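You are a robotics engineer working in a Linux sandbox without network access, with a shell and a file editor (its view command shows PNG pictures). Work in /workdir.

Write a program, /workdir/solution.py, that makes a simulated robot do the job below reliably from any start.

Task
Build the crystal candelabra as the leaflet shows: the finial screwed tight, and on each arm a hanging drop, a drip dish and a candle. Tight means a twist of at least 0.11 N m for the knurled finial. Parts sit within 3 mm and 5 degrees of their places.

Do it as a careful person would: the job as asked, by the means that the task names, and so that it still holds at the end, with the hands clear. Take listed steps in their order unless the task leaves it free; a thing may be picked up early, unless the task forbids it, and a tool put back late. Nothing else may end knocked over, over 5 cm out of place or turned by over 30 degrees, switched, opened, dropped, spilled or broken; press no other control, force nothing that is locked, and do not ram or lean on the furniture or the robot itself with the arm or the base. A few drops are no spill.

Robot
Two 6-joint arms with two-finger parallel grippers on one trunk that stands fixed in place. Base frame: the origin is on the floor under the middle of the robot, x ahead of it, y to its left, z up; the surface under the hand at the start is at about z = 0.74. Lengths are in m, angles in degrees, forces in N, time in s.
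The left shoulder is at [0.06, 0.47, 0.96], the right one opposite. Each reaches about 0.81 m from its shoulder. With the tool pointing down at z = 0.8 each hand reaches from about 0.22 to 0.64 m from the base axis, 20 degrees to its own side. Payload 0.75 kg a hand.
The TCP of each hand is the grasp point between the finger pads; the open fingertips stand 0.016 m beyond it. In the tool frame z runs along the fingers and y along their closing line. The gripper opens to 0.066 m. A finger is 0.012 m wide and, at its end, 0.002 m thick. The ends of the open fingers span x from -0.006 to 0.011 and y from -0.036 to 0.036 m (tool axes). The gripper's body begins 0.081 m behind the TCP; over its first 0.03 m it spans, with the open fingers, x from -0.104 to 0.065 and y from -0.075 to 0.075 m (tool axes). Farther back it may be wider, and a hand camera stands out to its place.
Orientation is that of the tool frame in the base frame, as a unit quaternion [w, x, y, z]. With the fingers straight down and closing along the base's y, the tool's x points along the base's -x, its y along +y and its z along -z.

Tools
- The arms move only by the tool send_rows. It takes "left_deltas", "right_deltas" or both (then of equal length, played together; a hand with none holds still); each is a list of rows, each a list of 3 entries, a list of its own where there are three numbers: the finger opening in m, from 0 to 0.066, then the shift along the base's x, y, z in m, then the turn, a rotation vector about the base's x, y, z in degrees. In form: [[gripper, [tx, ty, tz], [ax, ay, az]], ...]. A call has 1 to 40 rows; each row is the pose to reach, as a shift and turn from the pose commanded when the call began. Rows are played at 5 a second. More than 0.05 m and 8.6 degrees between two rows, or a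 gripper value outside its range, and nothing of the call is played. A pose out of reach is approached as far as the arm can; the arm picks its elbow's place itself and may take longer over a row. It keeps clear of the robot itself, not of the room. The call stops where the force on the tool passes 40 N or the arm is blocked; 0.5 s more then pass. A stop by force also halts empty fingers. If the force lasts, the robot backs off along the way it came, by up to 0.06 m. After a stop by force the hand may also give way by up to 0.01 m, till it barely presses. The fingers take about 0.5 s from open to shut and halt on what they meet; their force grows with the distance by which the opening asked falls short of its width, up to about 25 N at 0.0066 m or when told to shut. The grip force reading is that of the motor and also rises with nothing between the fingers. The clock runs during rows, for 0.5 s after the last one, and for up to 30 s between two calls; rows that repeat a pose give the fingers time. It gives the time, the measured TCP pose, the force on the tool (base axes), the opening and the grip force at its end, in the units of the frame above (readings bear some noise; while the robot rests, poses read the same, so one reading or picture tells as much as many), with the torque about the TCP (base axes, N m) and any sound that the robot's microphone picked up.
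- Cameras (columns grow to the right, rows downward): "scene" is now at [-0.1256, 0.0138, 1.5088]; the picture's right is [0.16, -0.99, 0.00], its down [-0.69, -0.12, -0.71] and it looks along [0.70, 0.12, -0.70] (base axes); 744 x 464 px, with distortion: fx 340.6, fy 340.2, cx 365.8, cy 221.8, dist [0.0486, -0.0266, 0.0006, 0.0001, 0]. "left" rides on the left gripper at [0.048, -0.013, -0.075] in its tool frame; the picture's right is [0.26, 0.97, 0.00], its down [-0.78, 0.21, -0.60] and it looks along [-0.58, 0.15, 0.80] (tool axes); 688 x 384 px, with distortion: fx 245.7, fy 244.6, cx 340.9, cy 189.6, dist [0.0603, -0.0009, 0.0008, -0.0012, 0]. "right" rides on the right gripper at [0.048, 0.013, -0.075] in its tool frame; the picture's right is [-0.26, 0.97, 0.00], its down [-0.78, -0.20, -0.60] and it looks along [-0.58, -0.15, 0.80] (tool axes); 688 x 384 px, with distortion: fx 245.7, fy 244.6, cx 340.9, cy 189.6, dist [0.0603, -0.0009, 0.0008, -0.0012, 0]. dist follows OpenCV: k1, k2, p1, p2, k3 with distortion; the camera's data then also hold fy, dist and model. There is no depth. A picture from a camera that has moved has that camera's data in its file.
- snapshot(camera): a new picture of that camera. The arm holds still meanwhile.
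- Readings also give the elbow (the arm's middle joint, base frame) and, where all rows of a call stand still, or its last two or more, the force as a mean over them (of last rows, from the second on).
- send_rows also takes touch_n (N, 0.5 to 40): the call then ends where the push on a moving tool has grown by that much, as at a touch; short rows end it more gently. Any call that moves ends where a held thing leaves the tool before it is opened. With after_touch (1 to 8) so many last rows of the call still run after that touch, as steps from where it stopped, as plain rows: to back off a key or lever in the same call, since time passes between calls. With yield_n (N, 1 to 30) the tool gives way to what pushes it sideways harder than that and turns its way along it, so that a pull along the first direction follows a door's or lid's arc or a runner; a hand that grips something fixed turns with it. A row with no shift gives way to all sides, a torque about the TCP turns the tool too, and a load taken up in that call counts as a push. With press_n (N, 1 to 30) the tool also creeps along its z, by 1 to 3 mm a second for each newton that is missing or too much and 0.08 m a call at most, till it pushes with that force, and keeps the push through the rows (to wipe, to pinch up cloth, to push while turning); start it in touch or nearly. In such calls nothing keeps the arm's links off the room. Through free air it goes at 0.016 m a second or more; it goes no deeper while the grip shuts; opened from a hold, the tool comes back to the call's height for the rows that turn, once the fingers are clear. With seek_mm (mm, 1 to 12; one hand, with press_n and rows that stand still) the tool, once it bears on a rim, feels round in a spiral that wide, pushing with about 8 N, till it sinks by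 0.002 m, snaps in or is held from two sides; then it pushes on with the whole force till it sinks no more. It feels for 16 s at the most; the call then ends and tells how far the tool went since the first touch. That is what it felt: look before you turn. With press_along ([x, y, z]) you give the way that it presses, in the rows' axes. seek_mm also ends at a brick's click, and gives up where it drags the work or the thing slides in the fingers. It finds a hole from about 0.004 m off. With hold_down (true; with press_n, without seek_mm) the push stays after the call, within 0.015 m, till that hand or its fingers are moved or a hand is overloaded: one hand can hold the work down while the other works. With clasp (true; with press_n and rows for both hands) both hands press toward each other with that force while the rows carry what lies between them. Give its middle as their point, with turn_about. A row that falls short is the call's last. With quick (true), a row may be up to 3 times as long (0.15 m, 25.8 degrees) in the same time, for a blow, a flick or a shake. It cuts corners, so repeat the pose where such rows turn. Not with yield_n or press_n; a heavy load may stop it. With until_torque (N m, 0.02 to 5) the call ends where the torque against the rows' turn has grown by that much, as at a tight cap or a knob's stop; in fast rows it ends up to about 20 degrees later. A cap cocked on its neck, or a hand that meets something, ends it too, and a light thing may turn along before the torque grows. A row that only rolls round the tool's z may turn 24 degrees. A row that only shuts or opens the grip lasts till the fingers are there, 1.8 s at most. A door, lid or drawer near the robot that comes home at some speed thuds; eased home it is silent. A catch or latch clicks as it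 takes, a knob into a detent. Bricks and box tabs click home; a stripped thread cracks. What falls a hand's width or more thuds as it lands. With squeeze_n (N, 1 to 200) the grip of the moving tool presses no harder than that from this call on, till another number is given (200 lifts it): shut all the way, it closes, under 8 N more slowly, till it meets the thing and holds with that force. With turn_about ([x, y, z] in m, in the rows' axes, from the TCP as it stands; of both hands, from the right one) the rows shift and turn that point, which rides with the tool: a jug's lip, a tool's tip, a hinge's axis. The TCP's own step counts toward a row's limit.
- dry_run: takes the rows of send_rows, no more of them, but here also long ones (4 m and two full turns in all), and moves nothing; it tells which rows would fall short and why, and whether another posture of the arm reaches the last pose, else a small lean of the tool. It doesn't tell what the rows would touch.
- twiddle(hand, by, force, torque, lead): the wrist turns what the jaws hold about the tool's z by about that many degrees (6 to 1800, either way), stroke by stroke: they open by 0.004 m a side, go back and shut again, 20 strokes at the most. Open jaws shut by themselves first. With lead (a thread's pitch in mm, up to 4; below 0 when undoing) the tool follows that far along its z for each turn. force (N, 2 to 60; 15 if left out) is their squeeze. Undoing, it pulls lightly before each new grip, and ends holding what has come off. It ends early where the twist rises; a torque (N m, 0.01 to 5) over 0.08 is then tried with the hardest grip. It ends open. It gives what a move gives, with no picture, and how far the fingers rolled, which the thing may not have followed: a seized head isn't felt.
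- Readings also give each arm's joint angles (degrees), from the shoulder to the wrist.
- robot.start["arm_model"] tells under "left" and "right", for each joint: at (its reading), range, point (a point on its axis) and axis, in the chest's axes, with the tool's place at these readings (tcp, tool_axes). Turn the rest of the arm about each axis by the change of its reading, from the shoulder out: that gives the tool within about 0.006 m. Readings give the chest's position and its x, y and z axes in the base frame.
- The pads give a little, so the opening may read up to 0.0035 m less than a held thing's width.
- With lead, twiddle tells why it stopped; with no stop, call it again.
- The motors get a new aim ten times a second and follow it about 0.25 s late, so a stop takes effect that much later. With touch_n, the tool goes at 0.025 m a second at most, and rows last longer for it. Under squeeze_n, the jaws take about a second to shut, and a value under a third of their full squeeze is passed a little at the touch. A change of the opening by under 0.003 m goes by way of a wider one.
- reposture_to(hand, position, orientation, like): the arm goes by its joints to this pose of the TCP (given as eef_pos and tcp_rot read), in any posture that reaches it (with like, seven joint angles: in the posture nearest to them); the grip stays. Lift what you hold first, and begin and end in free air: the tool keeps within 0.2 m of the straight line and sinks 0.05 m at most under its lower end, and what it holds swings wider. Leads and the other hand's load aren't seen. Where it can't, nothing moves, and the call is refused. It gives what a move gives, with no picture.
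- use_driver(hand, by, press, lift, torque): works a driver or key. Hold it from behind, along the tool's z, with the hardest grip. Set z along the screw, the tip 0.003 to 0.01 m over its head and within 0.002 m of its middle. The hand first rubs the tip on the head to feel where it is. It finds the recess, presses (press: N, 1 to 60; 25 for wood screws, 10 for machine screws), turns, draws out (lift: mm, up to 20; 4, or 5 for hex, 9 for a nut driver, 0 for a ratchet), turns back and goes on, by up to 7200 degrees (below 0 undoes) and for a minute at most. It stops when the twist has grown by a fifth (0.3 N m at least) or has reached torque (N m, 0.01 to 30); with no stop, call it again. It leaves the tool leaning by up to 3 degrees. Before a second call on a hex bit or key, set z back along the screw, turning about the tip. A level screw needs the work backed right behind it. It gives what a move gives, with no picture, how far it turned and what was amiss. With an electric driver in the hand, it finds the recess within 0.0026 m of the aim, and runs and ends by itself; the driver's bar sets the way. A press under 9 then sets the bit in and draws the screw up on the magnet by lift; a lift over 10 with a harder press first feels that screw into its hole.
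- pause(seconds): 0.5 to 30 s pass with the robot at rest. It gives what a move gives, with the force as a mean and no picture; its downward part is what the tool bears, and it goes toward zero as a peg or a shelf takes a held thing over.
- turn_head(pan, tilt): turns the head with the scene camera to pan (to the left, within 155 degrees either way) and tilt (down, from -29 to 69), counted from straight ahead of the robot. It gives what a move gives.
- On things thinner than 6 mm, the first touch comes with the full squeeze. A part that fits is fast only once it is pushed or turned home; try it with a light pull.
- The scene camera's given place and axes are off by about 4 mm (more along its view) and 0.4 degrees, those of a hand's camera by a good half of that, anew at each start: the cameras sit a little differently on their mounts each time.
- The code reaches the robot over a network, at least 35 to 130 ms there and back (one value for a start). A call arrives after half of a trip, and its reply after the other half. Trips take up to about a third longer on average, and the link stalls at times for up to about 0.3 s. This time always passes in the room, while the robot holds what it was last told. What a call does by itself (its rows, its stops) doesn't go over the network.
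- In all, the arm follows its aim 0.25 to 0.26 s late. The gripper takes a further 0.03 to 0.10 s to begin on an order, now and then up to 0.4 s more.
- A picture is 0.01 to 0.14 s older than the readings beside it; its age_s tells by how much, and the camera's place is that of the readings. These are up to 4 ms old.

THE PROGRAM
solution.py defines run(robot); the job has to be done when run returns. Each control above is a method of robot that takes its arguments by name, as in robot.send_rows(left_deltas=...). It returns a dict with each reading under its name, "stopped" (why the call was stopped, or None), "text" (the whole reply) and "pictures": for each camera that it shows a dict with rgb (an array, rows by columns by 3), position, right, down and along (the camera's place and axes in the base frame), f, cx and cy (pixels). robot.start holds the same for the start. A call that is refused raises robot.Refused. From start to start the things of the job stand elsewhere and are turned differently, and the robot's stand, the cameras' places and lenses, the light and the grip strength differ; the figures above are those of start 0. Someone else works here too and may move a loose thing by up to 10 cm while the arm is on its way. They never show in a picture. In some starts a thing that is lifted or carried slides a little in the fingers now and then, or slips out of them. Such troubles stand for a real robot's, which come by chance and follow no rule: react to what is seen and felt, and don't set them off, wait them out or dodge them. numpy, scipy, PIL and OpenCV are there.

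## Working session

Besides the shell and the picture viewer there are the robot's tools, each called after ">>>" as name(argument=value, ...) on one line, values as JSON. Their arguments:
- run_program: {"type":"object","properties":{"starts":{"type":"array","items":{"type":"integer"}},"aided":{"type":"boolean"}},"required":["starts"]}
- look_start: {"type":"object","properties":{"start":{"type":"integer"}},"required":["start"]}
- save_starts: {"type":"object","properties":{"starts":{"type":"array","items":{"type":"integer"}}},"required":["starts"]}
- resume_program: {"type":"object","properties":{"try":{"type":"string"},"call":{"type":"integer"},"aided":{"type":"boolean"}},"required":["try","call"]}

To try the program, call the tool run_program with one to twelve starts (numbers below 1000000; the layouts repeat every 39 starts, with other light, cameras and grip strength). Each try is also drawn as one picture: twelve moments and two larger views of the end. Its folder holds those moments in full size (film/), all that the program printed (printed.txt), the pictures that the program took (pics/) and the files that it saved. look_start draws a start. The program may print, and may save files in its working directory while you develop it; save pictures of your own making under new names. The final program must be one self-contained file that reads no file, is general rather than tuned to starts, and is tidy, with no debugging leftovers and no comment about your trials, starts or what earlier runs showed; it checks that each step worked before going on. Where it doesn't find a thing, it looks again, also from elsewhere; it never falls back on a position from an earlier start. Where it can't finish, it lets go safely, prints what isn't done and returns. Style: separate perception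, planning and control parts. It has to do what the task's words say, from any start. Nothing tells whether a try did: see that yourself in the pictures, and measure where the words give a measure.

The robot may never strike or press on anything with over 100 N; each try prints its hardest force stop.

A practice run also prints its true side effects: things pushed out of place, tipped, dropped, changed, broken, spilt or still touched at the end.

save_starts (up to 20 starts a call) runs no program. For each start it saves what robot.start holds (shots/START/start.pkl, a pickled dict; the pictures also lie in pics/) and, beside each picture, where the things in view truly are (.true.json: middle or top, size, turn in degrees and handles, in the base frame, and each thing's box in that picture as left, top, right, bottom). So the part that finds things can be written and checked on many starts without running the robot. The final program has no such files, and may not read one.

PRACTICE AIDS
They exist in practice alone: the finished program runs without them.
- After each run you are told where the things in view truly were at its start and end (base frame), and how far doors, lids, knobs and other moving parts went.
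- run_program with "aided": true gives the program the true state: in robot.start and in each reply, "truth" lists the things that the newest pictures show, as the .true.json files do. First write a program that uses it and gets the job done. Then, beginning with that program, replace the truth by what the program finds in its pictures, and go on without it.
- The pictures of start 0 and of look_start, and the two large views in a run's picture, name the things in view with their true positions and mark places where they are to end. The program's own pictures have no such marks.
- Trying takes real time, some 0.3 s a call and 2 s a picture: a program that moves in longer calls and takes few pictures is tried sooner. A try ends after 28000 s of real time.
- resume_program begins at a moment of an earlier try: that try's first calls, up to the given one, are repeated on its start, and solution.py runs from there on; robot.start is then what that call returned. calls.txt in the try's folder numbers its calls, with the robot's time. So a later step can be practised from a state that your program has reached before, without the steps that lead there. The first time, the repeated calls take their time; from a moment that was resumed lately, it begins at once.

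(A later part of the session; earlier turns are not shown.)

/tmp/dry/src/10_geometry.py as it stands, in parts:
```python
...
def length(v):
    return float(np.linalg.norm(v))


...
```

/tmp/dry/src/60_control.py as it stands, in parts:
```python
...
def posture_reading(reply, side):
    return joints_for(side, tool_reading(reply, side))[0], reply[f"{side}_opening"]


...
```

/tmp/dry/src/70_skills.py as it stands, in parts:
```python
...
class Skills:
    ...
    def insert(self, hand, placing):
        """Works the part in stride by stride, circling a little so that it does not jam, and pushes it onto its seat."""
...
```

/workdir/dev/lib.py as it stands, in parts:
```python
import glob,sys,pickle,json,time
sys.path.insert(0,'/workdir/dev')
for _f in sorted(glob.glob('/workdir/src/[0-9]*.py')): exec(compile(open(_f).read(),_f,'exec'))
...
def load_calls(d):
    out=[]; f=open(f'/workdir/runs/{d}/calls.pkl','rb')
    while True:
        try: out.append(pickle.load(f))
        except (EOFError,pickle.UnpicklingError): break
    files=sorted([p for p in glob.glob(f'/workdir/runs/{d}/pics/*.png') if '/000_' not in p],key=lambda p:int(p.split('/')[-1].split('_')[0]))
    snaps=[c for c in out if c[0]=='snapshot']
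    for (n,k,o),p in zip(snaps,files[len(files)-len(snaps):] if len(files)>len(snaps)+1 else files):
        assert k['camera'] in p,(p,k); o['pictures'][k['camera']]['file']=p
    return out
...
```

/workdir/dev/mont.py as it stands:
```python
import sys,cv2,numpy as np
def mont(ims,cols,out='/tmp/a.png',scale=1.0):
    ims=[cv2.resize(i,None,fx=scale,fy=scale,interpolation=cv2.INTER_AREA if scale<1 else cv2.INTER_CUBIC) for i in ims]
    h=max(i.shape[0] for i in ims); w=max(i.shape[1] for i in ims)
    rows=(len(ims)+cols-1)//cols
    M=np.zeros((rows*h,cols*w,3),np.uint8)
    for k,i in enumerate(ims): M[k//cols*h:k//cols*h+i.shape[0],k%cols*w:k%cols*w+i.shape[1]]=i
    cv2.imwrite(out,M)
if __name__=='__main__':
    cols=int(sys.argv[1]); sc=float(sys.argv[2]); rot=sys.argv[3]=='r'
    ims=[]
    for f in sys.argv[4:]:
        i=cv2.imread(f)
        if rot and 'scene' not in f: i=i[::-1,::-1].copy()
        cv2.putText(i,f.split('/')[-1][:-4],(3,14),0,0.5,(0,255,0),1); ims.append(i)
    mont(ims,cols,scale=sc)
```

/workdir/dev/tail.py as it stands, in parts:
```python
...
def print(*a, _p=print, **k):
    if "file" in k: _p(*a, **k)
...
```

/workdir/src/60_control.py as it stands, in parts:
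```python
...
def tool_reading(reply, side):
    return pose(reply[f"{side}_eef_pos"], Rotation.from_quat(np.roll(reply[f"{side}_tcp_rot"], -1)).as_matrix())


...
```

View /tmp/a.png

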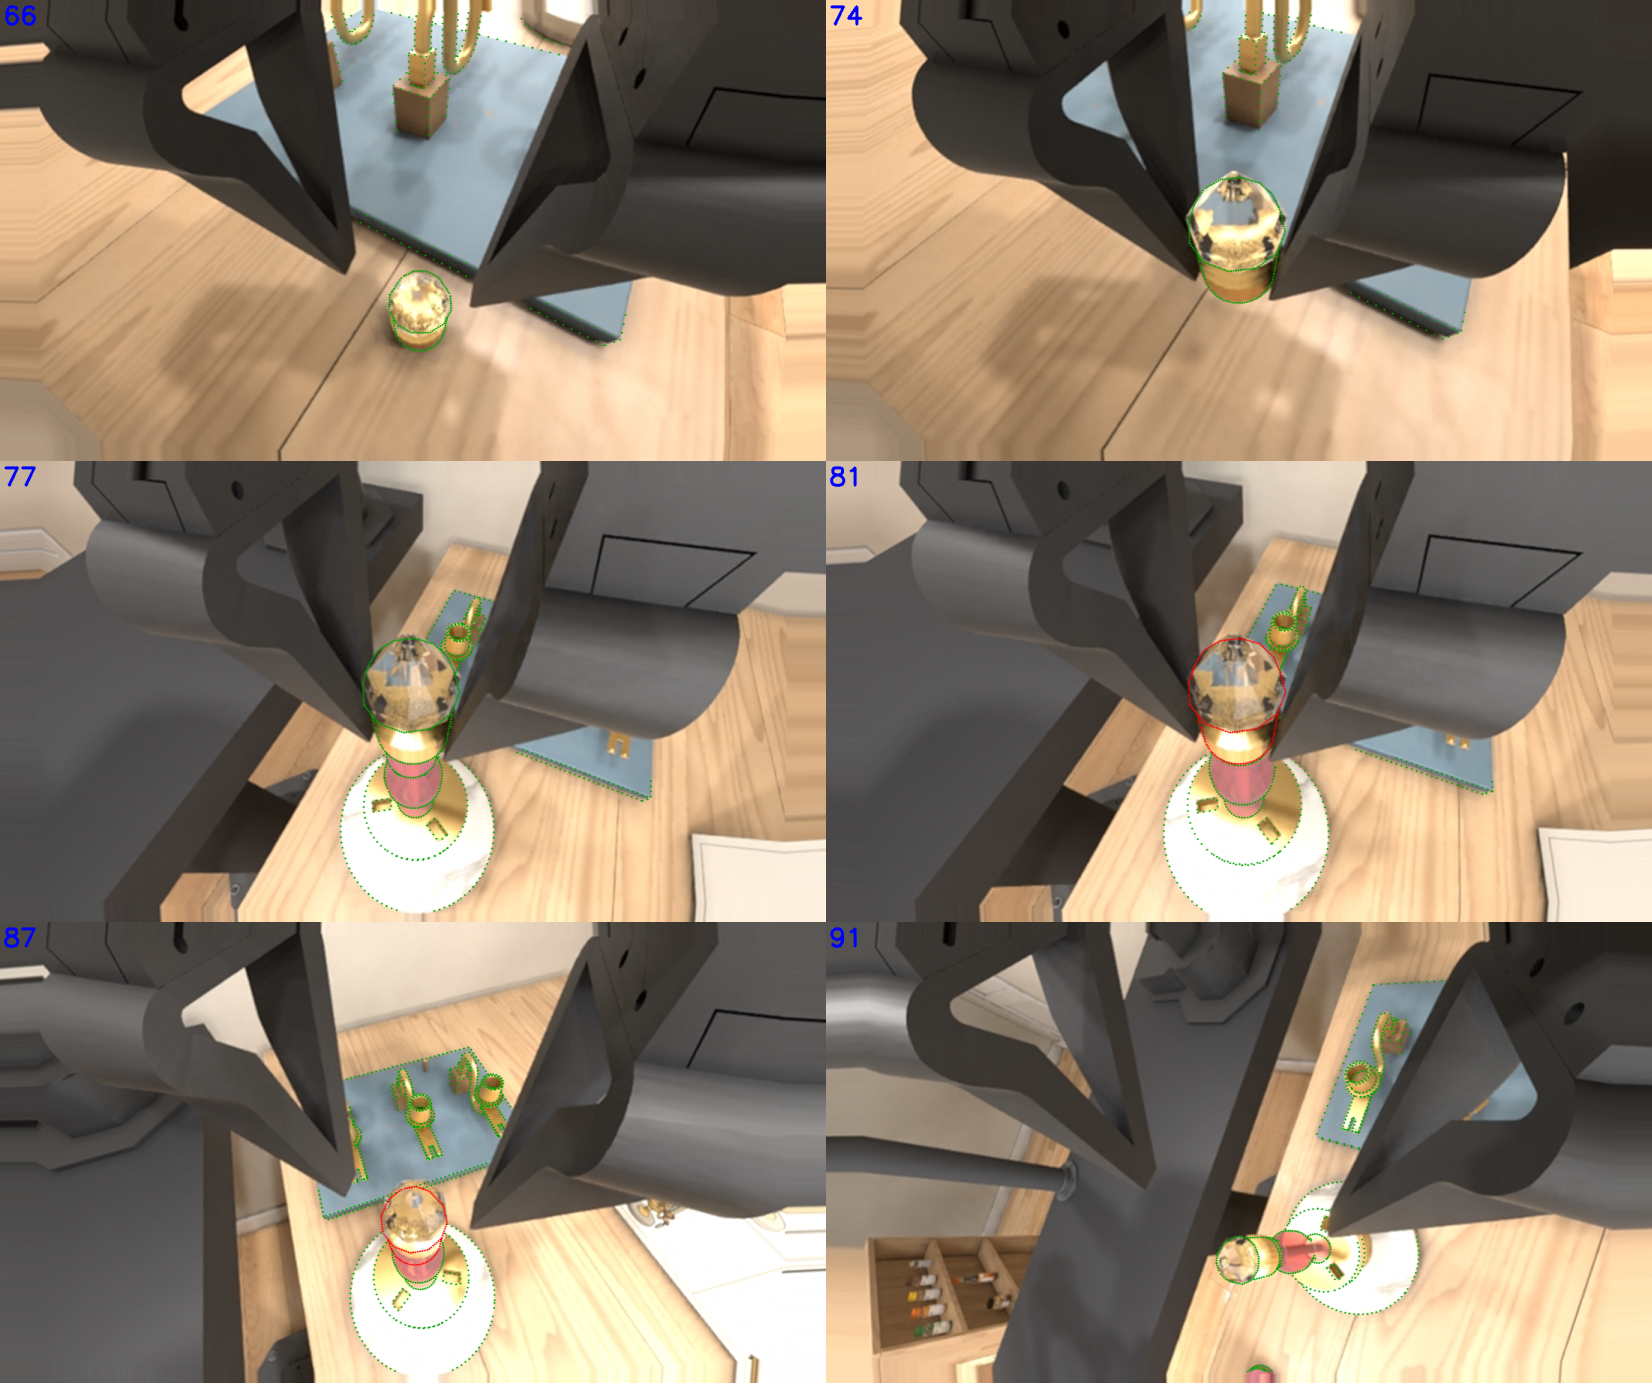

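```bash
cd /workdir; cat > dev/tr.py <<'E'
"""python dev/tr.py RUN FROM TO side name1 name2..: truth of things (nearest to the hand) + readings per call"""
import sys; sys.path.insert(0,'/workdir/dev')
from lib import *
d,a,b,side=sys.argv[1],int(sys.argv[2]),int(sys.argv[3]),sys.argv[4]
C=load_calls(d); base=C[0][1].get('count',0); p=None
for i in range(a,b+1):
    n,k,o=C[i-base]
    if isinstance(o,str): print(i,n,o); continue
    s=f'{i} {n[:4]}'
    if n!='snapshot':
        p=np.array(o[side+'_eef_pos']); q=posture_reading(o,side)[0]
        s+=f" r{len(k.get(side+'_deltas',[]))} {(p*1e3).round(1).tolist()} q{q.round().astype(int).tolist()} F{np.round(o[side+'_wrist_force']).astype(int).tolist()} o{o[side+'_opening']*1e3:.1f}"
    for w in sys.argv[5:]:
        T=[t for t in o.get('truth') or [] if w in t['name']]
        if T and p is not None:
            t=min(T,key=lambda t:length(t['centre']-p)); s+=f" {w[:4]}{(np.array(t['centre'])*1e3).round().astype(int).tolist()}y{t['yaw']:.0f}t{t['tilt']:.0f}"
    print(s.replace(', ',','))
E
python dev/tr.py 021_start9 121 138 left finial stand; python dev/tr.py 021_start3 62 72 left finial stand; python dev/tr.py 021_start13 78 88 left finial stand
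```

```text
121 send r24 [394.0,134.3,1005.8] q[47,19,76,-5,80,39] F[-5,4,-6] o26.1 fini[391,136,1012]y28t6 stan[392,135,857]y-106t0
122 snap fini[391,136,1012]y28t6 stan[392,135,857]y-106t0
123 send r6 [393.9,133.4,994.3] q[46,21,74,-1,81,28] F[-2,2,-4] o26.1 fini[392,135,1001]y20t4 stan[392,135,857]y-106t0
124 snap fini[392,135,1001]y20t4 stan[392,135,857]y-106t0
125 send r38 [394.0,134.4,987.7] q[46,20,76,-1,79,28] F[-7,7,-3] o26.6 fini[392,135,996]y19t0 stan[392,135,857]y-106t0
126 snap fini[392,135,996]y19t0 stan[392,135,857]y-106t0
127 send r5 [394.1,134.4,987.6] q[46,20,76,-1,79,28] F[1,-3,0] o26.6 fini[392,135,996]y19t0 stan[392,135,857]y-106t0
128 send r40 [389.2,134.4,987.1] q[46,21,75,0,82,3] F[-13,9,1] o24.6 fini[393,129,996]y-45t0 stan[392,129,858]y-102t0
129 send r7 [390.7,134.2,986.5] q[45,23,73,0,84,-15] F[-14,10,-1] o24.6 fini[393,127,996]y-63t0 stan[392,127,858]y-100t0
130 send r1 [390.4,134.4,986.4] q[45,23,73,0,84,-15] F[3,-4,3] o24.6 fini[392,127,996]y-63t0 stan[392,127,858]y-100t0
131 send r2 [391.0,134.4,986.3] q[45,23,73,0,84,-15] F[5,-5,2] o43.5 fini[391,127,995]y-63t0 stan[391,127,857]y-100t0
132 send r10 [394.5,137.8,1036.7] q[45,22,64,0,93,-15] F[-4,4,-3] o43.5 fini[391,127,995]y-63t0 stan[391,127,857]y-100t0
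133 snap fini[391,127,995]y-63t0 stan[391,127,857]y-100t0
134 send r7 [385.0,159.4,1105.5] q[42,15,61,4,98,-11] F[1,-1,0] o65.9 fini[391,127,995]y-63t0 stan[391,127,857]y-100t0
135 snap fini[391,127,995]y-63t0 stan[391,127,857]y-100t0
136 send r23 [339.6,121.4,1101.3] q[62,7,78,-26,82,108] F[1,-2,-3] o65.9 fini[391,127,995]y-63t0 stan[391,127,857]y-100t0
137 snap fini[391,127,995]y-63t0 stan[391,127,857]y-100t0
138 snap fini[391,127,995]y-63t0 stan[391,127,857]y-100t0
62 send r6 [446.3,198.0,984.7] q[10,33,96,85,93,-132] F[-4,1,-1] o26.8 fini[451,195,1001]y38t2 stan[451,193,857]y-11t0
63 snap fini[451,195,1001]y38t2 stan[451,193,857]y-11t0
64 send r38 [446.3,195.8,979.2] q[11,33,96,85,92,-133] F[7,-6,-3] o26.8 fini[451,193,996]y38t0 stan[451,193,857]y-11t0
65 snap fini[451,193,996]y38t0 stan[451,193,857]y-11t0
66 send r5 [445.7,195.4,979.4] q[10,32,100,88,90,-134] F[9,-5,0] o26.7 fini[451,193,996]y41t0 stan[451,193,857]y-11t0
67 send r40 [450.7,202.6,979.1] q[12,45,74,76,109,-123] F[-17,12,7] o24.0 fini[456,207,996]y-14t0 stan[456,208,858]y1t0
68 send r1 [450.2,203.5,978.8] q[12,45,74,76,110,-124] F[2,0,0] o24.0 fini[455,208,995]y-14t0 stan[455,208,857]y1t0
69 send r2 [450.3,203.1,977.7] q[12,45,74,76,109,-124] F[10,-1,-2] o45.1 fini[455,208,995]y-14t0 stan[455,208,857]y1t0
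70 send r8 [479.2,244.4,977.5] q[7,49,66,75,114,-120] F[2,-1,-1] o45.1 fini[455,208,995]y-14t0 stan[455,208,857]y1t0
71 snap fini[455,208,995]y-14t0 stan[455,208,857]y1t0
72 send r20 [450.8,233.1,1112.4] q[28,17,57,6,99,-97] F[-3,3,-6] o66.0 fini[455,208,995]y-14t0 stan[455,208,857]y1t0
78 send r6 [365.6,112.6,996.1] q[47,20,75,5,82,143] F[4,-4,0] o26.4 fini[365,110,1004]y-158t1 stan[364,111,857]y120t0
79 snap fini[365,110,1004]y-158t1 stan[364,111,857]y120t0
80 send r38 [365.0,113.6,991.1] q[47,21,75,5,82,143] F[-11,10,-5] o26.4 fini[364,111,998]y-159t0 stan[364,111,857]y120t0
81 snap fini[364,111,998]y-159t0 stan[364,111,857]y120t0
82 send r5 [365.1,113.8,989.8] q[48,20,76,4,81,143] F[-3,4,-3] o26.4 fini[364,111,997]y-159t1 stan[364,111,857]y120t0
83 send r34 [363.6,112.9,989.1] q[47,23,72,7,86,100] F[-9,8,1] o26.0 fini[365,114,995]y141t0 stan[365,114,858]y121t0
84 send r1 [363.4,113.0,989.1] q[47,23,72,7,86,100] F[-2,2,-5] o26.1 fini[365,114,995]y141t0 stan[365,114,857]y121t0
85 send r2 [363.2,113.2,989.2] q[47,23,72,7,86,100] F[-4,4,-1] o45.0 fini[365,114,995]y141t0 stan[365,114,857]y121t0
86 send r10 [365.7,116.3,1038.9] q[46,22,63,7,95,101] F[1,-2,-1] o45.0 fini[365,114,995]y141t0 stan[365,114,857]y121t0
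87 snap fini[365,114,995]y141t0 stan[365,114,857]y121t0
88 send r8 [360.8,128.6,1108.1] q[44,17,58,10,99,81] F[8,-8,8] o66.1 fini[365,114,995]y141t0 stan[365,114,857]y121t0
```

```bash
cd /workdir; python - <<'E'
import sys; sys.path.insert(0,'/workdir/dev')
from lib import *
for d,ii in (('021_start9',(127,128,129,130)),('021_start3',(66,67,68))):
  C=load_calls(d)
  for i in ii:
    n,k,o=C[i]; R=k['left_deltas']; print(i,len(R),o['left_torque'],o['left_grasp_force'],o['left_wrist_force'])
    for r in R[::4]+R[-1:]: print('   ',(np.array(r[1])*1e3).round(1),np.array(r[2]).round(1))
E
```

```text
127 5 [0.34, -0.06, 0.03] 25.4 [0.8, -3.3, 0.0]
    [1.8 0.8 3.7] [-0.9 -0.9 -0.3]
    [0.8 0.7 7.5] [-1.3 -1.2 -0.2]
    [0.8 0.7 7.5] [-1.3 -1.2 -0.2]
128 40 [0.46, -0.13, 0.03] 25.7 [-13.4, 9.1, 1.1]
    [-0.9  0.5 -3.2] [ 0.4 -0.1 -0. ]
    [-1.9  1.2  7.1] [-1.6 -1.2 11.9]
    [-2.3  1.1  7.3] [-2.7 -1.5 23.8]
    [-2.4  0.7  2.6] [-3.1 -1.4 35.8]
    [-1.   0.6  2.3] [-4.2 -1.4 44.6]
    [-0.1  0.2 -6.3] [-1.9 -0.5 32.8]
    [ 0.3  0.3 -6.6] [-0.9 -0.1 20.8]
    [ 0.7  0.4 -6.9] [0.1 0.3 8.9]
    [ 1.1  0.3 -7.1] [ 1.   0.8 -3.1]
    [ 1.4  0.2 -7.3] [  2.    1.2 -15. ]
    [ 1.6 -0.  -7.4] [  2.6   1.5 -23.9]
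129 7 [0.22, -0.06, 0.03] 25.5 [-14.1, 9.6, -0.8]
    [ 0.1 -0.1 -0. ] [ 0.2  0.1 -3. ]
    [ 0.3 -0.4 -0.1] [  1.1   0.6 -14.9]
    [ 0.3 -0.5 -0.1] [  1.3   0.7 -17.9]
130 1 [0.06, -0.63, 0.0] 25.4 [2.6, -4.5, 2.7]
    [-5.3  0.7  8. ] [-0.3 -0.5 -0.3]
    [-5.3  0.7  8. ] [-0.3 -0.5 -0.3]
66 5 [0.23, 0.11, -0.3] 33.1 [9.4, -4.6, -0.2]
    [ 1.8 -0.6  2.4] [-0.6 -0.1  0.5]
    [ 1.   0.3 -4.9] [-0.6  0.7  3.7]
    [ 1.   0.3 -4.9] [-0.6  0.7  3.7]
67 40 [0.09, 0.1, 0.39] 30.5 [-16.9, 11.6, 6.9]
    [-0.5 -2.3  6.5] [-0.  -0.8  0.2]
    [-3.  -3.1  5.8] [-0.4 -0.8 12. ]
    [-4.9 -3.6  5.5] [-0.8 -0.8 23.8]
    [-6.6 -4.4  5.5] [-1.2 -0.8 35.7]
    [-4.2 -5.3 -5.5] [-0.7  0.4 38.4]
    [-2.9 -3.7 -6.3] [-0.4  0.6 26.4]
    [-1.4 -2.4 -6.9] [-0.1  0.8 14.5]
    [ 0.5 -1.5 -7.3] [0.2 1.  2.6]
    [ 0.6 -2.9 -7.7] [ 0.6  1.2 -6.5]
    [ 2.7 -3.1 -7.7] [  0.9   1.3 -18.4]
    [ 3.7 -3.4 -7.6] [  1.1   1.4 -24.3]
68 1 [-0.09, -0.09, 0.3] 30.4 [2.5, 0.2, -0.1]
    [0.8 8.6 9.7] [ 0.1 -0.6  0.7]
    [0.8 8.6 9.7] [ 0.1 -0.6  0.7]
```

```bash
cd /workdir; for s in 11 2 4 19 26 33; do echo == $s; awk '/> screw/{f=1} /> take \[.arm/{f=0} f' runs/021_start$s/log.txt | grep -E 'roll|stopped' | tail -5 | sed 's/the readings.*//; s/stopped in row/row/' | cut -c1-190; grep -c ' roll' runs/021_start$s/log.txt; done; grep -E '> (screw|take..\[.arm)' runs/021_start{11,2,4}/log.txt | cut -c1-80 | head
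```

```text
== 11
[173]   roll 240 q7 -119.0 T [0.32, 0.14, 0.18] F [4.5, -5.4, 5.1] open 26.6 [([0.377, 0.065, 0.988], -134.0, 0)]
[179] stopped: row 6 (left hand): the torque grew by the amount asked; the commanded pose is now the measured one
[180]   roll 240 q7 85.1 T [-0.22, -0.26, 0.06] F [-7.2, 9.0, -8.5] open 25.6 [([0.377, 0.065, 0.988], -134.0, 0)]
[185] stopped: row 5 (left hand): the torque grew by the amount asked; the commanded pose is now the measured one
[186]   roll 78 q7 112.3 T [-0.11, -0.28, -0.02] F [-6.3, 7.9, -4.0] open 27.3 [([0.377, 0.065, 0.988], -142.0, 0)]
11
== 2
[154]   roll 240 q7 -119.3 T [0.12, 0.25, 0.16] F [9.2, -4.0, 0.5] open 26.3 [([0.366, 0.2, 0.988], -57.0, 0)]
[160] stopped: row 3 (left hand): the torque grew by the amount asked; the commanded pose is now the measured one
[161]   roll 240 q7 117.9 T [0.04, 0.01, 0.01] F [-1.6, 1.3, 1.0] open 27.2 [([0.366, 0.2, 0.988], -59.0, 0)]
[168] stopped: row 8 (left hand): the torque grew by the amount asked; the commanded pose is now the measured one
[169]   roll 78 q7 110.0 T [-0.03, 0.0, -0.05] F [-0.8, 0.5, -0.6] open 26.1 [([0.366, 0.2, 0.988], -69.0, 0)]
11
== 4
[168]   roll 240 q7 -119.7 T [0.18, 0.18, 0.01] F [2.4, -2.7, 2.6] open 28.3 [([0.37, 0.069, 0.989], -14.0, 0)]
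[176] stopped: row 12 (left hand): the torque grew by the amount asked; the commanded pose is now the measured one
[177]   roll 240 q7 -111.7 T [-0.09, -0.12, 0.05] F [-9.2, 10.6, -4.0] open 25.5 [([0.37, 0.069, 0.988], 155.0, 0)]
[183] stopped: row 19 (left hand): the torque grew by the amount asked; the commanded pose is now the measured one
[184]   roll 78 q7 86.5 T [0.21, 0.33, -0.02] F [4.9, -5.3, 3.2] open 26.3 [([0.37, 0.069, 0.988], 142.0, 0)]
10
== 19
[151]   roll 240 q7 119.5 T [-0.15, 0.03, 0.05] F [1.3, 1.4, 2.5] open 27.6 [([0.357, -0.031, 0.988], -69.0, 0)]
[158] stopped: row 4 (right hand): the torque grew by the amount asked; the commanded pose is now the measured one
[159]   roll 240 q7 -98.6 T [-0.05, 0.13, 0.01] F [7.3, 9.4, 1.2] open 26.9 [([0.356, -0.031, 0.988], -92.0, 0)]
[164] stopped: row 10 (right hand): the torque grew by the amount asked; the commanded pose is now the measured one
[165]   roll 78 q7 -103.7 T [0.2, -0.32, -0.08] F [0.8, 0.8, 0.6] open 27.0 [([0.357, -0.031, 0.988], -106.0, 0)]
11
== 26
[167]   roll 240 q7 -119.2 T [0.31, 0.07, 0.09] F [13.2, -18.5, 7.4] open 26.5 [([0.352, 0.035, 0.988], 63.0, 0)]
[174] stopped: row 2 (left hand): the torque grew by the amount asked; the commanded pose is now the measured one
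[175]   roll 240 q7 118.7 T [-0.29, -0.29, -0.03] F [-0.7, 2.2, 0.1] open 26.8 [([0.352, 0.035, 0.988], 59.0, 0)]
[181] stopped: row 4 (left hand): the torque grew by the amount asked; the commanded pose is now the measured one
[182]   roll 78 q7 113.9 T [0.27, 0.3, -0.05] F [10.1, -14.9, 6.6] open 26.2 [([0.352, 0.035, 0.988], 53.0, 0)]
11
== 33
[160]   roll 240 q7 -119.8 T [-0.21, -0.38, 0.11] F [-2.8, 7.1, -3.8] open 25.7 [([0.352, 0.067, 0.989], 114.0, 0)]
[167] stopped: row 6 (left hand): the torque grew by the amount asked; the commanded pose is now the measured one
[168]   roll 240 q7 81.7 T [0.01, 0.08, -0.02] F [3.9, -6.2, 1.5] open 27.2 [([0.354, 0.066, 0.988], 114.0, 0)]
[174] stopped: row 8 (left hand): the torque grew by the amount asked; the commanded pose is now the measured one
[175]   roll 78 q7 108.9 T [0.36, 0.38, -0.04] F [11.0, -11.9, 9.5] open 27.4 [([0.354, 0.066, 0.988], 104.0, 0)]
11
runs/021_start11/log.txt:[100] > screw fini23 cpu32
runs/021_start2/log.txt:[84] > screw fini24 cpu25
runs/021_start4/log.txt:[102] > screw fini24 cpu32
```

```bash
cd /workdir; grep -h SOUND runs/021_*/log.txt | cut -c1-120 | head; for s in 2 33 4 11 19 26; do echo "== $s"; awk '/> take \[.drop/{f=1} /> take \[.dish/{f=0} f' runs/021_start$s/log.txt | grep -E 'WATCH|SETB|seated|> (close|put|pass|set)|grip 0' | sed 's/ cpu.*//; s/WATCH drop//; s/offset //; s/, 0.0\]$/]/; s/, /,/g' | cut -c1-110 > /tmp/d$s.txt; done; cat /tmp/d2.txt | head -70
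```

```text
[370] SOUND heard: thud
[272] SOUND heard: thud, thud
[273] SOUND heard: thud
== 2
== 33
== 4
== 11
== 19
== 26
[247] > close_in left drop14 <left c0.9 w15 h0.0 lean0 tool2 at[0.282,-0.01,0.836]>
[254]   grip 0.0 -> 13.6 33.0
[256] > put left <left c0.7 w15 h0.0 lean0 tool2 at[0.35,0.353,0.892]>
[258]   14 UNSEEN [33.2,-2.4,10.5] depth -18.6 tilt [-0.2,-0.1]
[260]   14  [18.7,-0.4,10.1] depth -4.1 tilt [1.3,-8.4]
[262]   14  [10.5,-0.2,9.3] depth 4.1 tilt [0.3,0.6]
[264]   14  [-0.1,-0.6,8.7] depth 14.7 tilt [0.1,0.3]
[269]   seated? drop14 [2.0,-1.6,0.8] tilt [-1.4,0.3,0.0] misses 0
[269]   seated? drop14 [2.0,-1.6,0.8] tilt [-1.4,0.3,0.0] misses 0
[271] > close_in left drop15 <left c1.0 w15 h0.0 lean15 tool15 at[0.286,-0.094,0.837]>
[278]   grip 0.0 -> 13.8 33.0
[280] > put left <left c0.7 w15 h0.0 lean13 tool15 at[0.247,0.109,0.893]>
[282]   15  [31.0,-1.7,5.3] depth -16.4 tilt [-1.1,2.9]
[284]   15  [20.1,-0.2,7.1] depth -5.5 tilt [-0.1,-0.2]
[286]   15 UNSEEN [9.1,-0.7,8.3] depth 5.5 tilt [-0.2,1.2]
[288]   15  [0.9,0.4,8.4] depth 13.7 tilt [-0.2,0.3]
[297]   seated? drop15 [2.2,-1.8,1.8] tilt [0.4,0.3,0.0] misses 0
[297] SETBACK the drop does not sit right
[299] > close_in right drop16 <right c1.2 w15 h0.0 lean30 tool28 at[0.288,-0.174,0.837]>
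[304]   grip 0.0 -> 13.5 33.2
[306] > put right <right c0.9 w15 h0.0 lean24 tool26 at[0.245,0.107,0.892]>
[308]   16  [32.4,2.4,8.9] depth -17.8 tilt [0.4,0.3]
[310] SETBACK the stand is no longer where it was
[315] > put right <right c1.3 w15 h0.0 lean23 tool25 at[0.244,0.107,0.892]>
[317]   16  [31.8,1.2,7.7] depth -17.2 tilt [0.4,-0.5]
[319]   16  [21.7,-1.0,9.3] depth -7.1 tilt [-2.0,-6.9]
[322]   16  [12.6,-0.9,7.4] depth 2.0 tilt [2.3,7.6]
[324]   16 UNSEEN [10.6,-8.5,10.1] depth 4.0 tilt [-0.4,-1.0]
[324] SETBACK the drop sticks on its way in
[326] > pass_on right <left c3.1 w18 h0.0 lean75 tool49 at[0.36,-0.089,0.924]> 
[329] > close_in left drop16 <left c3.1 w18 h0.0 lean75 tool58 at[0.363,-0.097,0.92]>
[336]   grip 0.0 -> 16.6 32.3
[341] > put left <left c1.6 w18 h0.0 lean75 tool75 at[0.507,0.146,0.839]>
[343]   16  [31.7,-0.7,7.7] depth -17.1 tilt [0.8,0.5]
[345]   16  [18.3,-1.7,0.0] depth -3.7 tilt [0.2,0.9]
[349]   16  [9.7,-1.8,8.6] depth 4.9 tilt [0.4,-0.4]
[351]   16  [-0.2,-0.1,8.3] depth 14.8 tilt [0.3,0.3]
[356]   seated? drop16 [-0.6,0.1,-1.1] tilt [-0.0,0.3,0.0] misses 0
[356]   seated? drop16 [-0.6,0.1,-1.1] tilt [-0.0,0.3,0.0] misses 0
[357] > close_in left drop15 <left c2.5 w15 h0.0 lean0 tool2 at[0.24,0.105,0.891]>
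[362]   grip 0.0 -> 19.3 33.0
[362] SETBACK the fingers missed the drop
[368] > close_in right drop15 <right c2.6 w15 h0.0 lean30 tool30 at[0.246,0.107,0.891]>
[376]   grip 0.0 -> 19.2 33.2
[376] SETBACK the fingers missed the drop
[380] > close_in right drop15 <right c3.1 w15 h0.0 lean60 tool61 at[0.242,0.104,0.888]>
[387]   grip 0.0 -> 19.6 33.0
[387] SETBACK the fingers missed the drop
[391] > close_in right drop15 <right c3.1 w15 h0.0 lean45 tool46 at[0.243,0.107,0.89]>
[398]   grip 0.0 -> 13.2 32.8
[400] > put right <right c1.7 w15 h0.0 lean47 tool49 at[0.239,0.103,0.895]>
[402]   15  [27.9,-2.6,6.9] depth -13.3 tilt [-0.2,7.2]
[404]   15  [18.9,2.1,9.5] depth -4.3 tilt [0.6,-0.6]
[408]   15  [9.6,0.8,9.3] depth 5.0 tilt [-1.2,2.6]
[410]   15 UNSEEN [3.5,-4.2,8.0] depth 11.1 tilt [-0.3,-0.1]
[412]   15 UNSEEN [3.4,-3.9,9.1] depth 11.2 tilt [-0.3,0.0]
[414]   15 UNSEEN [3.6,-2.5,8.0] depth 11.0 tilt [-0.0,0.1]
[416]   15 UNSEEN [2.6,-4.1,8.8] depth 12.0 tilt [0.0,0.3]
[416] SETBACK the drop sticks on its way in
[418] > put right <right c1.9 w15 h0.0 lean39 tool41 at[0.238,0.104,0.897]>
[420]   15  [32.5,1.0,8.5] depth -17.9 tilt [0.7,-1.5]
[422]   15  [18.8,-0.8,10.2] depth -4.2 tilt [-0.1,-0.3]
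[425]   15  [11.6,3.4,9.6] depth 3.0 tilt [0.0,0.8]
[428]   15  [19.4,0.7,7.5] depth -4.8 tilt [0.0,-0.2]
[431]   15  [11.3,1.6,7.4] depth 3.3 tilt [-0.1,0.7]
[433]   15 UNSEEN [3.3,-3.1,7.4] depth 11.3 tilt [-0.2,-0.2]
[435]   15 UNSEEN [3.2,-2.4,8.4] depth 11.4 tilt [-0.3,-0.2]
[437]   15 UNSEEN [2.8,-2.7,7.9] depth 11.8 tilt [-0.2,-0.1]
[439]   15 UNSEEN [2.8,-4.7,6.2] depth 11.8 tilt [-0.3,0.2]
[439] SETBACK the drop sticks on its way in
```

```bash
cd /workdir; for s in 33 4; do echo "== $s"; grep -v close_in /tmp/d$s.txt | grep -v 'grip 0' | uniq| cut -c1-90; done; grep -h seated /tmp/d{11,19,26}.txt | uniq
```

```text
== 33
[266] > put right <right c0.9 w15 h0.0 lean9 tool11 at[0.277,-0.052,0.892]>
[268]   14  [33.8,-0.5,8.9] depth -19.2 tilt [-0.3,-0.4]
[270]   14 UNSEEN [19.3,-1.2,8.5] depth -4.7 tilt [0.0,-0.1]
[272]   14 UNSEEN [9.5,-0.9,9.3] depth 5.1 tilt [-0.1,1.3]
[274]   14  [-0.9,-0.5,9.9] depth 15.5 tilt [-0.1,0.1]
[283]   seated? drop14 [2.6,-0.7,-1.0] tilt [-0.0,-0.3,0.0] misses 0
[292] > pass_on right <left c1.9 w18 h0.0 lean75 tool29 at[0.357,-0.088,0.928]> 
[305] > put left <left c0.5 w18 h0.0 lean76 tool76 at[0.296,0.213,0.838]>
[307]   15  [31.6,-2.2,9.8] depth -17.0 tilt [-0.1,0.4]
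[309]   15  [18.7,0.1,6.8] depth -4.1 tilt [0.3,-0.2]
[312]   15  [11.7,-0.7,8.1] depth 2.9 tilt [-0.1,-0.8]
[314]   15  [-1.5,-0.1,9.5] depth 16.1 tilt [-0.0,-0.1]
[319]   seated? drop15 [-0.4,-0.8,-1.6] tilt [-0.4,-0.0,0.0] misses 0
[330] > put right <right c4.2 w15 h0.0 lean51 tool51 at[0.509,0.057,0.891]>
[333]   16  [33.2,-1.2,4.6] depth -18.6 tilt [-1.0,0.3]
[335]   16  [19.1,1.6,6.8] depth -4.5 tilt [3.5,-1.6]
[339]   16  [5.3,3.3,4.2] depth 9.3 tilt [-0.6,1.3]
[342]   16  [19.3,-1.3,2.8] depth -4.7 tilt [-0.4,0.3]
[346]   16  [4.2,1.5,5.6] depth 10.4 tilt [-1.3,1.4]
[349]   16  [18.0,0.3,7.8] depth -3.4 tilt [0.0,0.3]
[352]   16  [3.8,-0.2,2.2] depth 10.8 tilt [-0.7,1.7]
[355]   16  [19.0,0.2,8.8] depth -4.4 tilt [0.1,0.1]
[358]   16  [4.0,1.5,5.9] depth 10.6 tilt [-0.8,1.4]
[361]   16  [18.2,-1.0,5.1] depth -3.6 tilt [-0.0,0.2]
[365]   16  [5.0,0.4,6.2] depth 9.6 tilt [-0.4,1.1]
[367]   16  [-1.4,0.2,6.7] depth 16.0 tilt [0.1,0.3]
[377]   seated? drop16 [0.7,0.0,-0.5] tilt [0.2,-0.1,0.0] misses 2
[377] SETBACK the drop does not sit right
[434] SETBACK no loose drop was in sight
[460] SETBACK no loose drop was in sight
[489] SETBACK no loose drop was in sight
[495] SETBACK the fingers missed the drop
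[500] SETBACK the drop is no longer where it was
[532] SETBACK no arm finds a free way there
== 4
[305] > put right <right c0.8 w15 h0.0 lean10 tool12 at[0.22,0.028,0.89]>
[307]   13  [32.2,0.3,7.9] depth -17.6 tilt [-0.0,-0.6]
[309]   13 UNSEEN [18.8,-0.8,9.3] depth -4.2 tilt [-0.2,-0.1]
[312]   13  [8.8,0.6,8.3] depth 5.8 tilt [-0.4,0.7]
[314]   13  [0.1,-0.5,8.0] depth 14.5 tilt [-0.1,-0.1]
[325]   seated? drop13 [0.6,0.7,-0.7] tilt [0.3,0.5,0.0] misses 0
[334] > put right <right c1.2 w15 h0.0 lean37 tool38 at[0.484,-0.038,0.893]>
[336]   14  [32.2,-0.1,11.6] depth -17.6 tilt [-0.1,-0.8]
[338]   14  [17.7,-0.6,8.0] depth -3.1 tilt [-0.5,-0.9]
[341]   14  [4.0,-0.1,4.1] depth 10.6 tilt [-0.8,-0.1]
[344]   14  [19.8,-0.4,4.1] depth -5.2 tilt [-0.4,-0.2]
[348]   14  [5.1,-1.0,8.6] depth 9.5 tilt [-0.3,0.7]
[350]   14  [-1.7,0.1,8.4] depth 16.3 tilt [0.1,-0.2]
[355]   seated? drop14 [1.3,1.7,-2.1] tilt [0.4,-0.1,0.0] misses 0
[360]   seated? drop14 [1.0,2.0,-2.0] tilt [0.9,0.4,0.0] misses 0
[360] SETBACK the drop does not sit right
[368] > put right <right c1.8 w15 h0.0 lean22 tool23 at[0.482,-0.034,0.893]>
[371]   15  [31.2,1.2,6.9] depth -16.6 tilt [0.5,-0.5]
[373]   15  [20.1,-1.9,1.5] depth -5.5 tilt [-0.6,-0.5]
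[377]   15  [15.1,-1.7,10.8] depth -0.5 tilt [-5.3,-5.5]
[380]   15  [18.7,-0.3,7.8] depth -4.1 tilt [4.5,4.1]
[383]   15  [13.8,1.1,10.7] depth 0.8 tilt [0.5,0.5]
[386]   15  [18.5,-0.8,7.9] depth -3.9 tilt [0.1,0.0]
[389]   15  [14.6,-1.5,9.9] depth 0.0 tilt [-4.9,-4.4]
[392]   15  [18.7,0.5,6.2] depth -4.1 tilt [3.2,3.6]
[396]   15  [15.9,0.4,7.6] depth -1.3 tilt [-2.8,-3.1]
[399]   15  [18.8,0.6,9.8] depth -4.2 tilt [0.2,-0.2]
[402]   15  [14.9,0.5,8.5] depth -0.3 tilt [0.0,0.3]
[402] SETBACK the drop does not find its opening
[404] > pass_on right <left c2.0 w18 h0.0 lean75 tool57 at[0.45,0.111,0.924]> 
[420] > put left <left c0.5 w18 h0.0 lean75 tool77 at[0.41,0.223,0.836]>
[422]   15  [32.5,-0.8,9.7] depth -17.9 tilt [0.2,-0.2]
[424]   15  [18.6,-0.9,7.9] depth -4.0 tilt [-0.2,0.0]
[426]   15  [10.2,1.1,7.7] depth 4.4 tilt [0.3,-0.7]
[428]   15  [0.1,0.2,7.3] depth 14.5 tilt [0.4,-0.0]
[433]   seated? drop15 [1.1,0.1,-2.6] tilt [-0.4,0.7,0.0] misses 0
[442] > put right <right c1.7 w15 h0.0 lean45 tool46 at[0.484,-0.037,0.893]>
[444]   14  [31.0,2.1,5.8] depth -16.4 tilt [3.4,4.7]
[446]   14  [20.2,-1.2,6.8] depth -5.6 tilt [0.2,0.4]
[450]   14  [4.6,-2.9,6.2] depth 10.0 tilt [-2.4,-2.1]
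[453]   14  [17.3,-0.1,9.0] depth -2.7 tilt [0.5,0.5]
[456]   14  [4.3,0.1,8.0] depth 10.3 tilt [-0.5,0.5]
[458]   14  [-0.5,0.0,8.6] depth 15.1 tilt [0.0,-0.3]
[463]   seated? drop14 [-0.0,0.7,-0.5] tilt [0.6,1.0,0.0] misses 0
[292]   seated? drop24 [-0.3,0.4,0.9] tilt [0.1,0.2,0.0] misses 0
[335]   seated? drop14 [-0.1,-0.7,-2.0] tilt [0.2,-0.4,0.0] misses 0
[379]   seated? drop15 [-1.5,0.1,-1.8] tilt [0.5,0.3,0.0] misses 0
[298]   seated? drop14 [0.1,0.0,-0.3] tilt [-1.0,0.2,0.0] misses 0
[336]   seated? drop15 [0.5,0.7,-1.6] tilt [0.6,1.6,0.0] misses 0
[377]   seated? drop16 [-0.2,-0.2,-1.3] tilt [-0.2,-0.1,0.0] misses 0
[297]   seated? drop14 [-1.2,0.7,-0.9] tilt [0.4,0.3,0.0] misses 0
[336]   seated? drop15 [1.3,-0.5,-1.3] tilt [0.6,-0.1,0.0] misses 0
```

```bash
cd /workdir; python dev/tr.py 021_start33 367 371 right drop arm; for s in 11 4; do echo "== $s"; awk '/> take \[.dish/{f=1} f' runs/021_start$s/log.txt | grep -E 'WATCH|SETB|seated|> (put|pass|set)' | sed 's/ cpu.*//; s/WATCH //; s/offset //; s/, 0.0\]/]/; s/, /,/g; s/depth [^ ]* //' | uniq | cut -c1-100; done
```

```text
367 snap
368 send r9 [500.0,49.2,881.5] q[41,55,46,42,52,-68] F[3,2,5] o13.5 drop[502,43,851]y72t17 arm[446,63,876]y-2t2
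369 send r1 [499.9,49.0,881.3] q[41,56,46,42,52,-68] F[-10,-8,-2] o13.5 drop[502,42,851]y72t17 arm[446,62,876]y-2t2
370 send r2 [500.1,48.8,881.5] q[41,56,46,42,52,-68] F[6,5,0] o31.4 drop[461,19,749]y6t90 arm[446,61,876]y-3t2
371 send r9 [498.7,10.2,915.1] q[38,46,57,44,53,-72] F[3,1,0] o31.4 drop[461,19,749]y6t90 arm[446,61,876]y-4t2
== 11
[388] > put right <right c0.2 w54 h0.0 lean0 tool2 at[0.338,-0.036,0.909]>
[390]   dish21  [1.7,-1.9,43.5] tilt [0.1,0.3]
[392]   dish21  [2.3,-1.2,25.4] tilt [-0.3,-0.1]
[395]   dish21  [1.2,-0.6,20.9] tilt [-0.6,0.4]
[397]   dish21  [1.1,0.1,-0.2] tilt [-0.3,0.2]
[401]   seated? dish21 [0.6,0.1,0.4] tilt [-0.6,0.8] misses 0
[404] SETBACK the dish is no longer where it was
[424] > put right <right c1.0 w54 h0.0 lean44 tool44 at[0.314,0.145,0.91]>
[426]   dish25  [1.0,1.2,42.0] tilt [0.7,0.3]
[428]   dish25  [-0.1,2.0,26.4] tilt [0.3,0.1]
[432]   dish25  [-0.6,4.7,16.4] tilt [1.4,0.3]
[435]   dish25  [0.4,0.3,28.5] tilt [-0.0,-0.1]
[438]   dish25  [-0.7,3.1,10.0] tilt [1.6,0.6]
[441]   dish25  [-0.5,0.5,26.6] tilt [0.3,0.2]
[444]   dish25  [-1.2,-2.0,25.8] tilt [0.5,-0.1]
[447]   dish25  [1.9,1.7,25.8] tilt [0.5,0.2]
[451]   dish25  [-0.0,1.0,15.3] tilt [1.5,0.6]
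[453]   dish25  [-0.0,1.3,1.0] tilt [0.6,0.1]
[462]   seated? dish25 [0.1,-0.6,-0.7] tilt [-0.8,1.6] misses 0
[473] > put right <right c1.4 w54 h0.0 lean46 tool45 at[0.489,0.075,0.91]>
[475]   dish20  [0.8,-1.7,41.8] tilt [-0.5,-0.3]
[477]   dish20  [0.7,-1.3,28.5] tilt [-0.3,-0.3]
[480]   dish20  [-1.2,-3.3,15.9] tilt [-1.2,0.9]
[483]   dish20  [2.1,-2.0,26.7] tilt [-0.4,-0.2]
[487]   dish20  [-1.3,-0.7,11.7] tilt [-0.9,1.0]
[489]   dish20  [-0.6,-0.9] tilt [-0.1,0.2,0.0]
[493]   seated? dish20 [-0.4,-1.4,0.4] tilt [-1.6,0.6] misses 0
[502] > put right <right c0.5 w20 h0.0 lean30 tool31 at[0.336,-0.042,0.961]>
[504]   cand16  [0.2,1.2,39.8] tilt [0.5,0.3]
[506]   cand16  [2.7,-0.9,26.5] tilt [-0.0,-0.2]
[509]   cand16  [1.0,0.2,18.9] tilt [-0.1,-0.1]
[511]   cand16  [-0.1,0.8,4.4] tilt [0.1,-0.3]
[513]   cand16  [1.1,-0.1,-2.7] tilt [0.1,-0.4]
[517]   seated? cand16 [2.5,-2.7,-1.7] tilt [-1.4,-1.2] misses 0
[521]   seated? cand16 [0.5,-0.5,-1.1] tilt [-0.2,0.4] misses 0
[530] > put right <right c0.8 w20 h0.0 lean46 tool46 at[0.309,0.143,0.957]>
[533]   cand17  [-1.3,-0.2,40.6] tilt [0.5,-0.0]
[535]   cand17  [-0.8,0.1,22.5] tilt [-0.1,0.3]
[538]   cand17  [-0.7,-1.9,14.2] tilt [-0.6,0.7]
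[540]   cand17  [0.1,-2.9,-2.8] tilt [-0.3,0.6]
[544]   seated? cand17 [-0.2,-2.5,-2.1] tilt [0.3,0.6] misses 0
[550]   seated? cand17 [0.4,-1.4,-2.6] tilt [0.6,0.2] misses 0
[560] > put right <right c0.7 w20 h0.0 lean44 tool44 at[0.308,0.142,0.958]>
[562]   cand18  [-2.7,0.3,37.5] tilt [-0.1,-0.4]
[564]   cand18  [-2.3,1.2,20.1] tilt [0.4,0.7]
[568]   cand18  [-1.2,4.8,2.7] tilt [1.6,0.6]
[571]   cand18  [-0.3,2.6,14.3] tilt [0.7,0.5]
[575]   cand18  [0.2,0.6,5.7] tilt [1.4,1.0]
[577]   cand18  [-0.2,1.8,-3.8] tilt [0.5,0.4]
[581]   seated? cand18 [-0.6,2.7,-2.7] tilt [0.5,0.2] misses 0
[587]   seated? cand18 [0.7,4.3,-1.8] tilt [0.9,-0.1] misses 0
[587] SETBACK the candle does not sit right
[595] > put left <left c0.4 w20 h0.0 lean28 tool28 at[0.311,0.146,0.963]>
[597]   cand18  [0.8,1.4,38.6] tilt [0.1,-0.1]
[599]   cand18  [0.3,0.9,26.2] tilt [0.1,-0.2]
[601]   cand18  [0.8,-0.3,18.6] tilt [0.3,-0.2]
[603]   cand18  [0.4,-0.8,6.5] tilt [0.1,-0.0]
[605]   cand18  [0.8,-0.4,-2.4] tilt [0.5,0.1]
[609]   seated? cand18 [0.6,3.5,-2.4] tilt [1.1,-0.1] misses 0
[613]   seated? cand18 [1.2,1.1,-2.8] tilt [-0.6,1.2] misses 0
[613] SETBACK the candle does not sit right
[622] > put left <left c0.6 w20 h0.0 lean31 tool32 at[0.312,0.147,0.964]>
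[625]   cand18  [0.7,1.5,36.1] tilt [0.2,-0.5]
[627]   cand18  [0.1,-0.5,26.3] tilt [0.1,-0.1]
[629]   cand18  [1.0,2.4,20.7] tilt [0.4,-0.2]
[632]   cand18  [0.3,0.3,26.9] tilt [0.2,-0.1]
[634]   cand18  [1.0,-0.9,19.5] tilt [0.1,-0.4]
[636]   cand18  [-0.2,-0.6,8.7] tilt [0.1,0.0]
[638]   cand18  [1.2,4.8,-1.4] tilt [3.0,0.6]
[642]   seated? cand18 [1.2,4.4,-2.1] tilt [1.2,-0.4] misses 0
[646]   seated? cand18 [1.1,1.3,-2.6] tilt [-0.8,1.3] misses 0
[646] SETBACK the candle does not sit right
[655] > put left <left c0.6 w20 h0.0 lean31 tool32 at[0.311,0.146,0.963]>
[658]   cand18  [1.6,1.7,37.9] tilt [0.3,-0.4]
[660]   cand18  [-1.3,1.2,26.7] tilt [0.2,0.2]
[662]   cand18  [0.8,0.3,18.1] tilt [0.5,-0.8]
[664]   cand18  [0.4,4.0,6.2] tilt [2.7,-0.4]
[666]   cand18  [1.0,3.8,-1.6] tilt [1.4,-0.5]
[670]   seated? cand18 [0.7,3.4,-2.0] tilt [0.7,-0.2] misses 0
[674]   seated? cand18 [0.6,0.6,-2.1] tilt [-1.2,-0.3] misses 0
== 4
[472] > put right <right c0.2 w54 h0.0 lean1 tool2 at[0.271,0.038,0.908]>
[474]   dish22  [1.8,-1.3,36.5] tilt [-0.4,-1.3]
[476]   dish22  [-0.2,0.3,35.7] tilt [0.4,0.5]
[478]   dish22  [1.0,2.4,24.0] tilt [0.7,-0.3]
[480]   dish22  [0.6,1.9,3.5] tilt [0.5,0.0]
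[482]   dish22  [0.9,2.0,-0.6] tilt [0.4,0.1]
[486]   seated? dish22 [0.5,1.4,-0.7] tilt [0.8,0.0] misses 0
[496] > put right <right c0.3 w54 h0.0 lean15 tool16 at[0.451,-0.002,0.909]>
[498]   dish23  [0.5,1.5,42.4] tilt [0.2,-0.1]
[500]   dish23  [0.2,-0.2,30.9] tilt [0.3,-0.1]
[503]   dish23  [-0.1,-0.9,19.6] tilt [-0.8,-0.2]
[505]   dish23  [0.2,-0.2,0.7] tilt [0.2,-0.0]
[509]   seated? dish23 [0.0,0.1,1.1] tilt [0.3,0.2] misses 0
[519] > pass_on right <left c2.7 w54 h0.0 lean90 tool21 at[0.359,-0.097,0.937]> 
[537] > put left <left c2.0 w54 h0.0 lean91 tool93 at[0.396,0.178,0.893]>
[541]   dish21  [-2.1,-0.4,42.8] tilt [-0.5,-0.7]
[543]   dish21  [0.5,0.9,29.0] tilt [0.2,-0.3]
[545]   dish21  [0.3,1.2,20.4] tilt [0.9,-0.9]
[547]   dish21  [0.9,0.4,0.3] tilt [0.1,-0.4]
[551]   seated? dish21 [1.8,0.3,0.5] tilt [0.2,-0.7] misses 0
[561] > put right <right c0.5 w20 h0.0 lean28 tool28 at[0.267,0.037,0.962]>
[563]   cand16  [-3.1,-0.7,39.6] tilt [-0.3,0.7]
[565]   cand16  [0.9,-0.5,24.3] tilt [0.0,-0.2]
[567]   cand16  [-0.0,3.0,20.3] tilt [0.4,0.2]
[569]   cand16  [-0.3,3.2,19.0] tilt [3.3,-0.1]
[571]   cand16  [-0.1,4.0,18.5] tilt [4.5,0.7]
[573]   cand16  [1.4,4.3,4.6] tilt [1.8,0.2]
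[575]   cand16  [1.8,4.7,-3.5] tilt [0.7,-0.0]
[575] SETBACK the candle sticks on its way in
[576] > put right <right c0.9 w20 h0.0 lean39 tool40 at[0.452,-0.007,0.962]>
[578]   cand16  [-1.2,5.0,37.7] tilt [3.0,1.4]
[580]   cand16  [1.2,-0.7,26.7] tilt [-0.1,-0.2]
[583]   cand16  [2.5,-1.5,20.4] tilt [-0.4,-0.4]
[585]   cand16  [2.0,1.0,19.8] tilt [0.8,-0.0]
[587]   cand16  [2.1,-1.5,19.6] tilt [-1.4,-1.5]
[589]   cand16  [-0.2,-3.1,1.9] tilt [-0.5,-0.0]
[593]   seated? cand16 [2.6,-4.3,-1.3] tilt [0.3,-0.7] misses 0
[597]   seated? cand16 [-0.1,-1.4,-1.2] tilt [1.5,0.2] misses 0
[608] > put right <right c1.1 w20 h0.0 lean28 tool28 at[0.267,0.038,0.961]>
[610]   cand17  [-1.4,1.5,35.9] tilt [0.2,0.2]
[612]   cand17  [0.5,-0.7,26.8] tilt [0.1,0.0]
[614]   cand17  [0.4,1.5,20.1] tilt [0.4,0.1]
[616]   cand17  [0.8,3.7,9.2] tilt [2.9,-0.4]
[618]   cand17  [0.9,3.1,-2.4] tilt [0.9,-0.4]
[622]   seated? cand17 [0.5,2.8,-2.3] tilt [0.7,0.3] misses 0
[627]   seated? cand17 [1.5,-0.0,-0.9] tilt [-0.6,0.0] misses 0
[638] > pass_on right <left c1.6 w19 h0.0 lean15 tool42 at[0.342,-0.08,1.051]> 
[653] > put left <left c0.4 w19 h0.0 lean15 tool15 at[0.392,0.178,0.997]>
[656]   cand18  [4.1,-1.0,39.4] tilt [-1.1,-3.3]
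[658]   cand18  [4.8,-0.7,25.6] tilt [-0.8,-3.0]
[661]   cand18  [4.4,0.9,20.3] tilt [0.1,-2.2]
[664]   cand18  [0.0,-0.7,23.7] tilt [0.2,-0.4]
[666]   cand18  [-1.5,0.4,20.1] tilt [0.4,-0.1]
[668]   cand18  [-3.0,0.9,19.6] tilt [1.6,2.0]
[670]   cand18  [4.9,-2.8,18.8] tilt [-0.6,-1.0]
[670] SETBACK the candle sticks on its way in
[671] > put left <left c0.8 w19 h0.0 lean14 tool13 at[0.393,0.174,0.997]>
[673]   cand18  [7.1,-0.0,39.9] tilt [0.4,-2.8]
[675]   cand18  [5.8,-0.9,23.4] tilt [-0.5,-2.9]
[678]   cand18  [5.8,-0.9,20.0] tilt [-1.0,-3.1]
[681]   cand18  [7.0,-0.8,26.2] tilt [-0.6,-3.1]
[684]   cand18  [5.0,1.3,7.0] tilt [1.6,3.9]
[687]   cand18  [5.0,-0.5,31.8] tilt [1.3,-0.9]
[690] SETBACK the stand is no longer where it was
[695] > put left <left c1.9 w19 h0.0 lean11 tool12 at[0.389,0.149,1.002]>
[697]   cand18 UNSEEN [0.3,-0.2,37.6] tilt [0.1,0.1]
[699]   cand18 UNSEEN [0.8,-2.0,27.7] tilt [-0.4,0.0]
[702]   cand18 UNSEEN [1.1,2.6,16.6] tilt [0.6,0.1]
[704]   cand18 UNSEEN [0.6,1.1,2.8] tilt [0.2,0.2]
[706]   cand18  [-5.1,8.2,-20.0] tilt [0.9,8.0]
[706] SETBACK the candle sticks on its way in
[710] > put left <left c2.4 w19 h0.0 lean13 tool13 at[0.382,0.142,1.013]>
[712]   cand18  [7.9,1.2,43.2] tilt [-2.8,-2.6]
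[714]   cand18  [8.8,-6.6,30.0] tilt [-3.3,-3.1]
[717]   cand18  [3.4,-2.3,21.7] tilt [0.1,0.3]
[720]   cand18  [-3.1,2.8,26.8] tilt [2.0,2.6]
[723]   cand18  [1.2,-0.6,19.9] tilt [-1.4,-1.7]
[725]   cand18  [-3.4,1.2,11.2] tilt [0.8,1.8]
[727]   cand18  [10.0,-5.1,5.1] tilt [-3.2,-4.5]
[727] SETBACK the candle sticks on its way in
[728] > pass_on left <right c5.3 w20 h0.0 lean150 tool105 at[0.45,-0.107,1.014]> 
[739] SETBACK the fingers missed the candle
[742] > set_down left  
[742] SETBACK no arm finds a free way there
[742] > set_down left  
[742] SETBACK no arm finds a free way there
```

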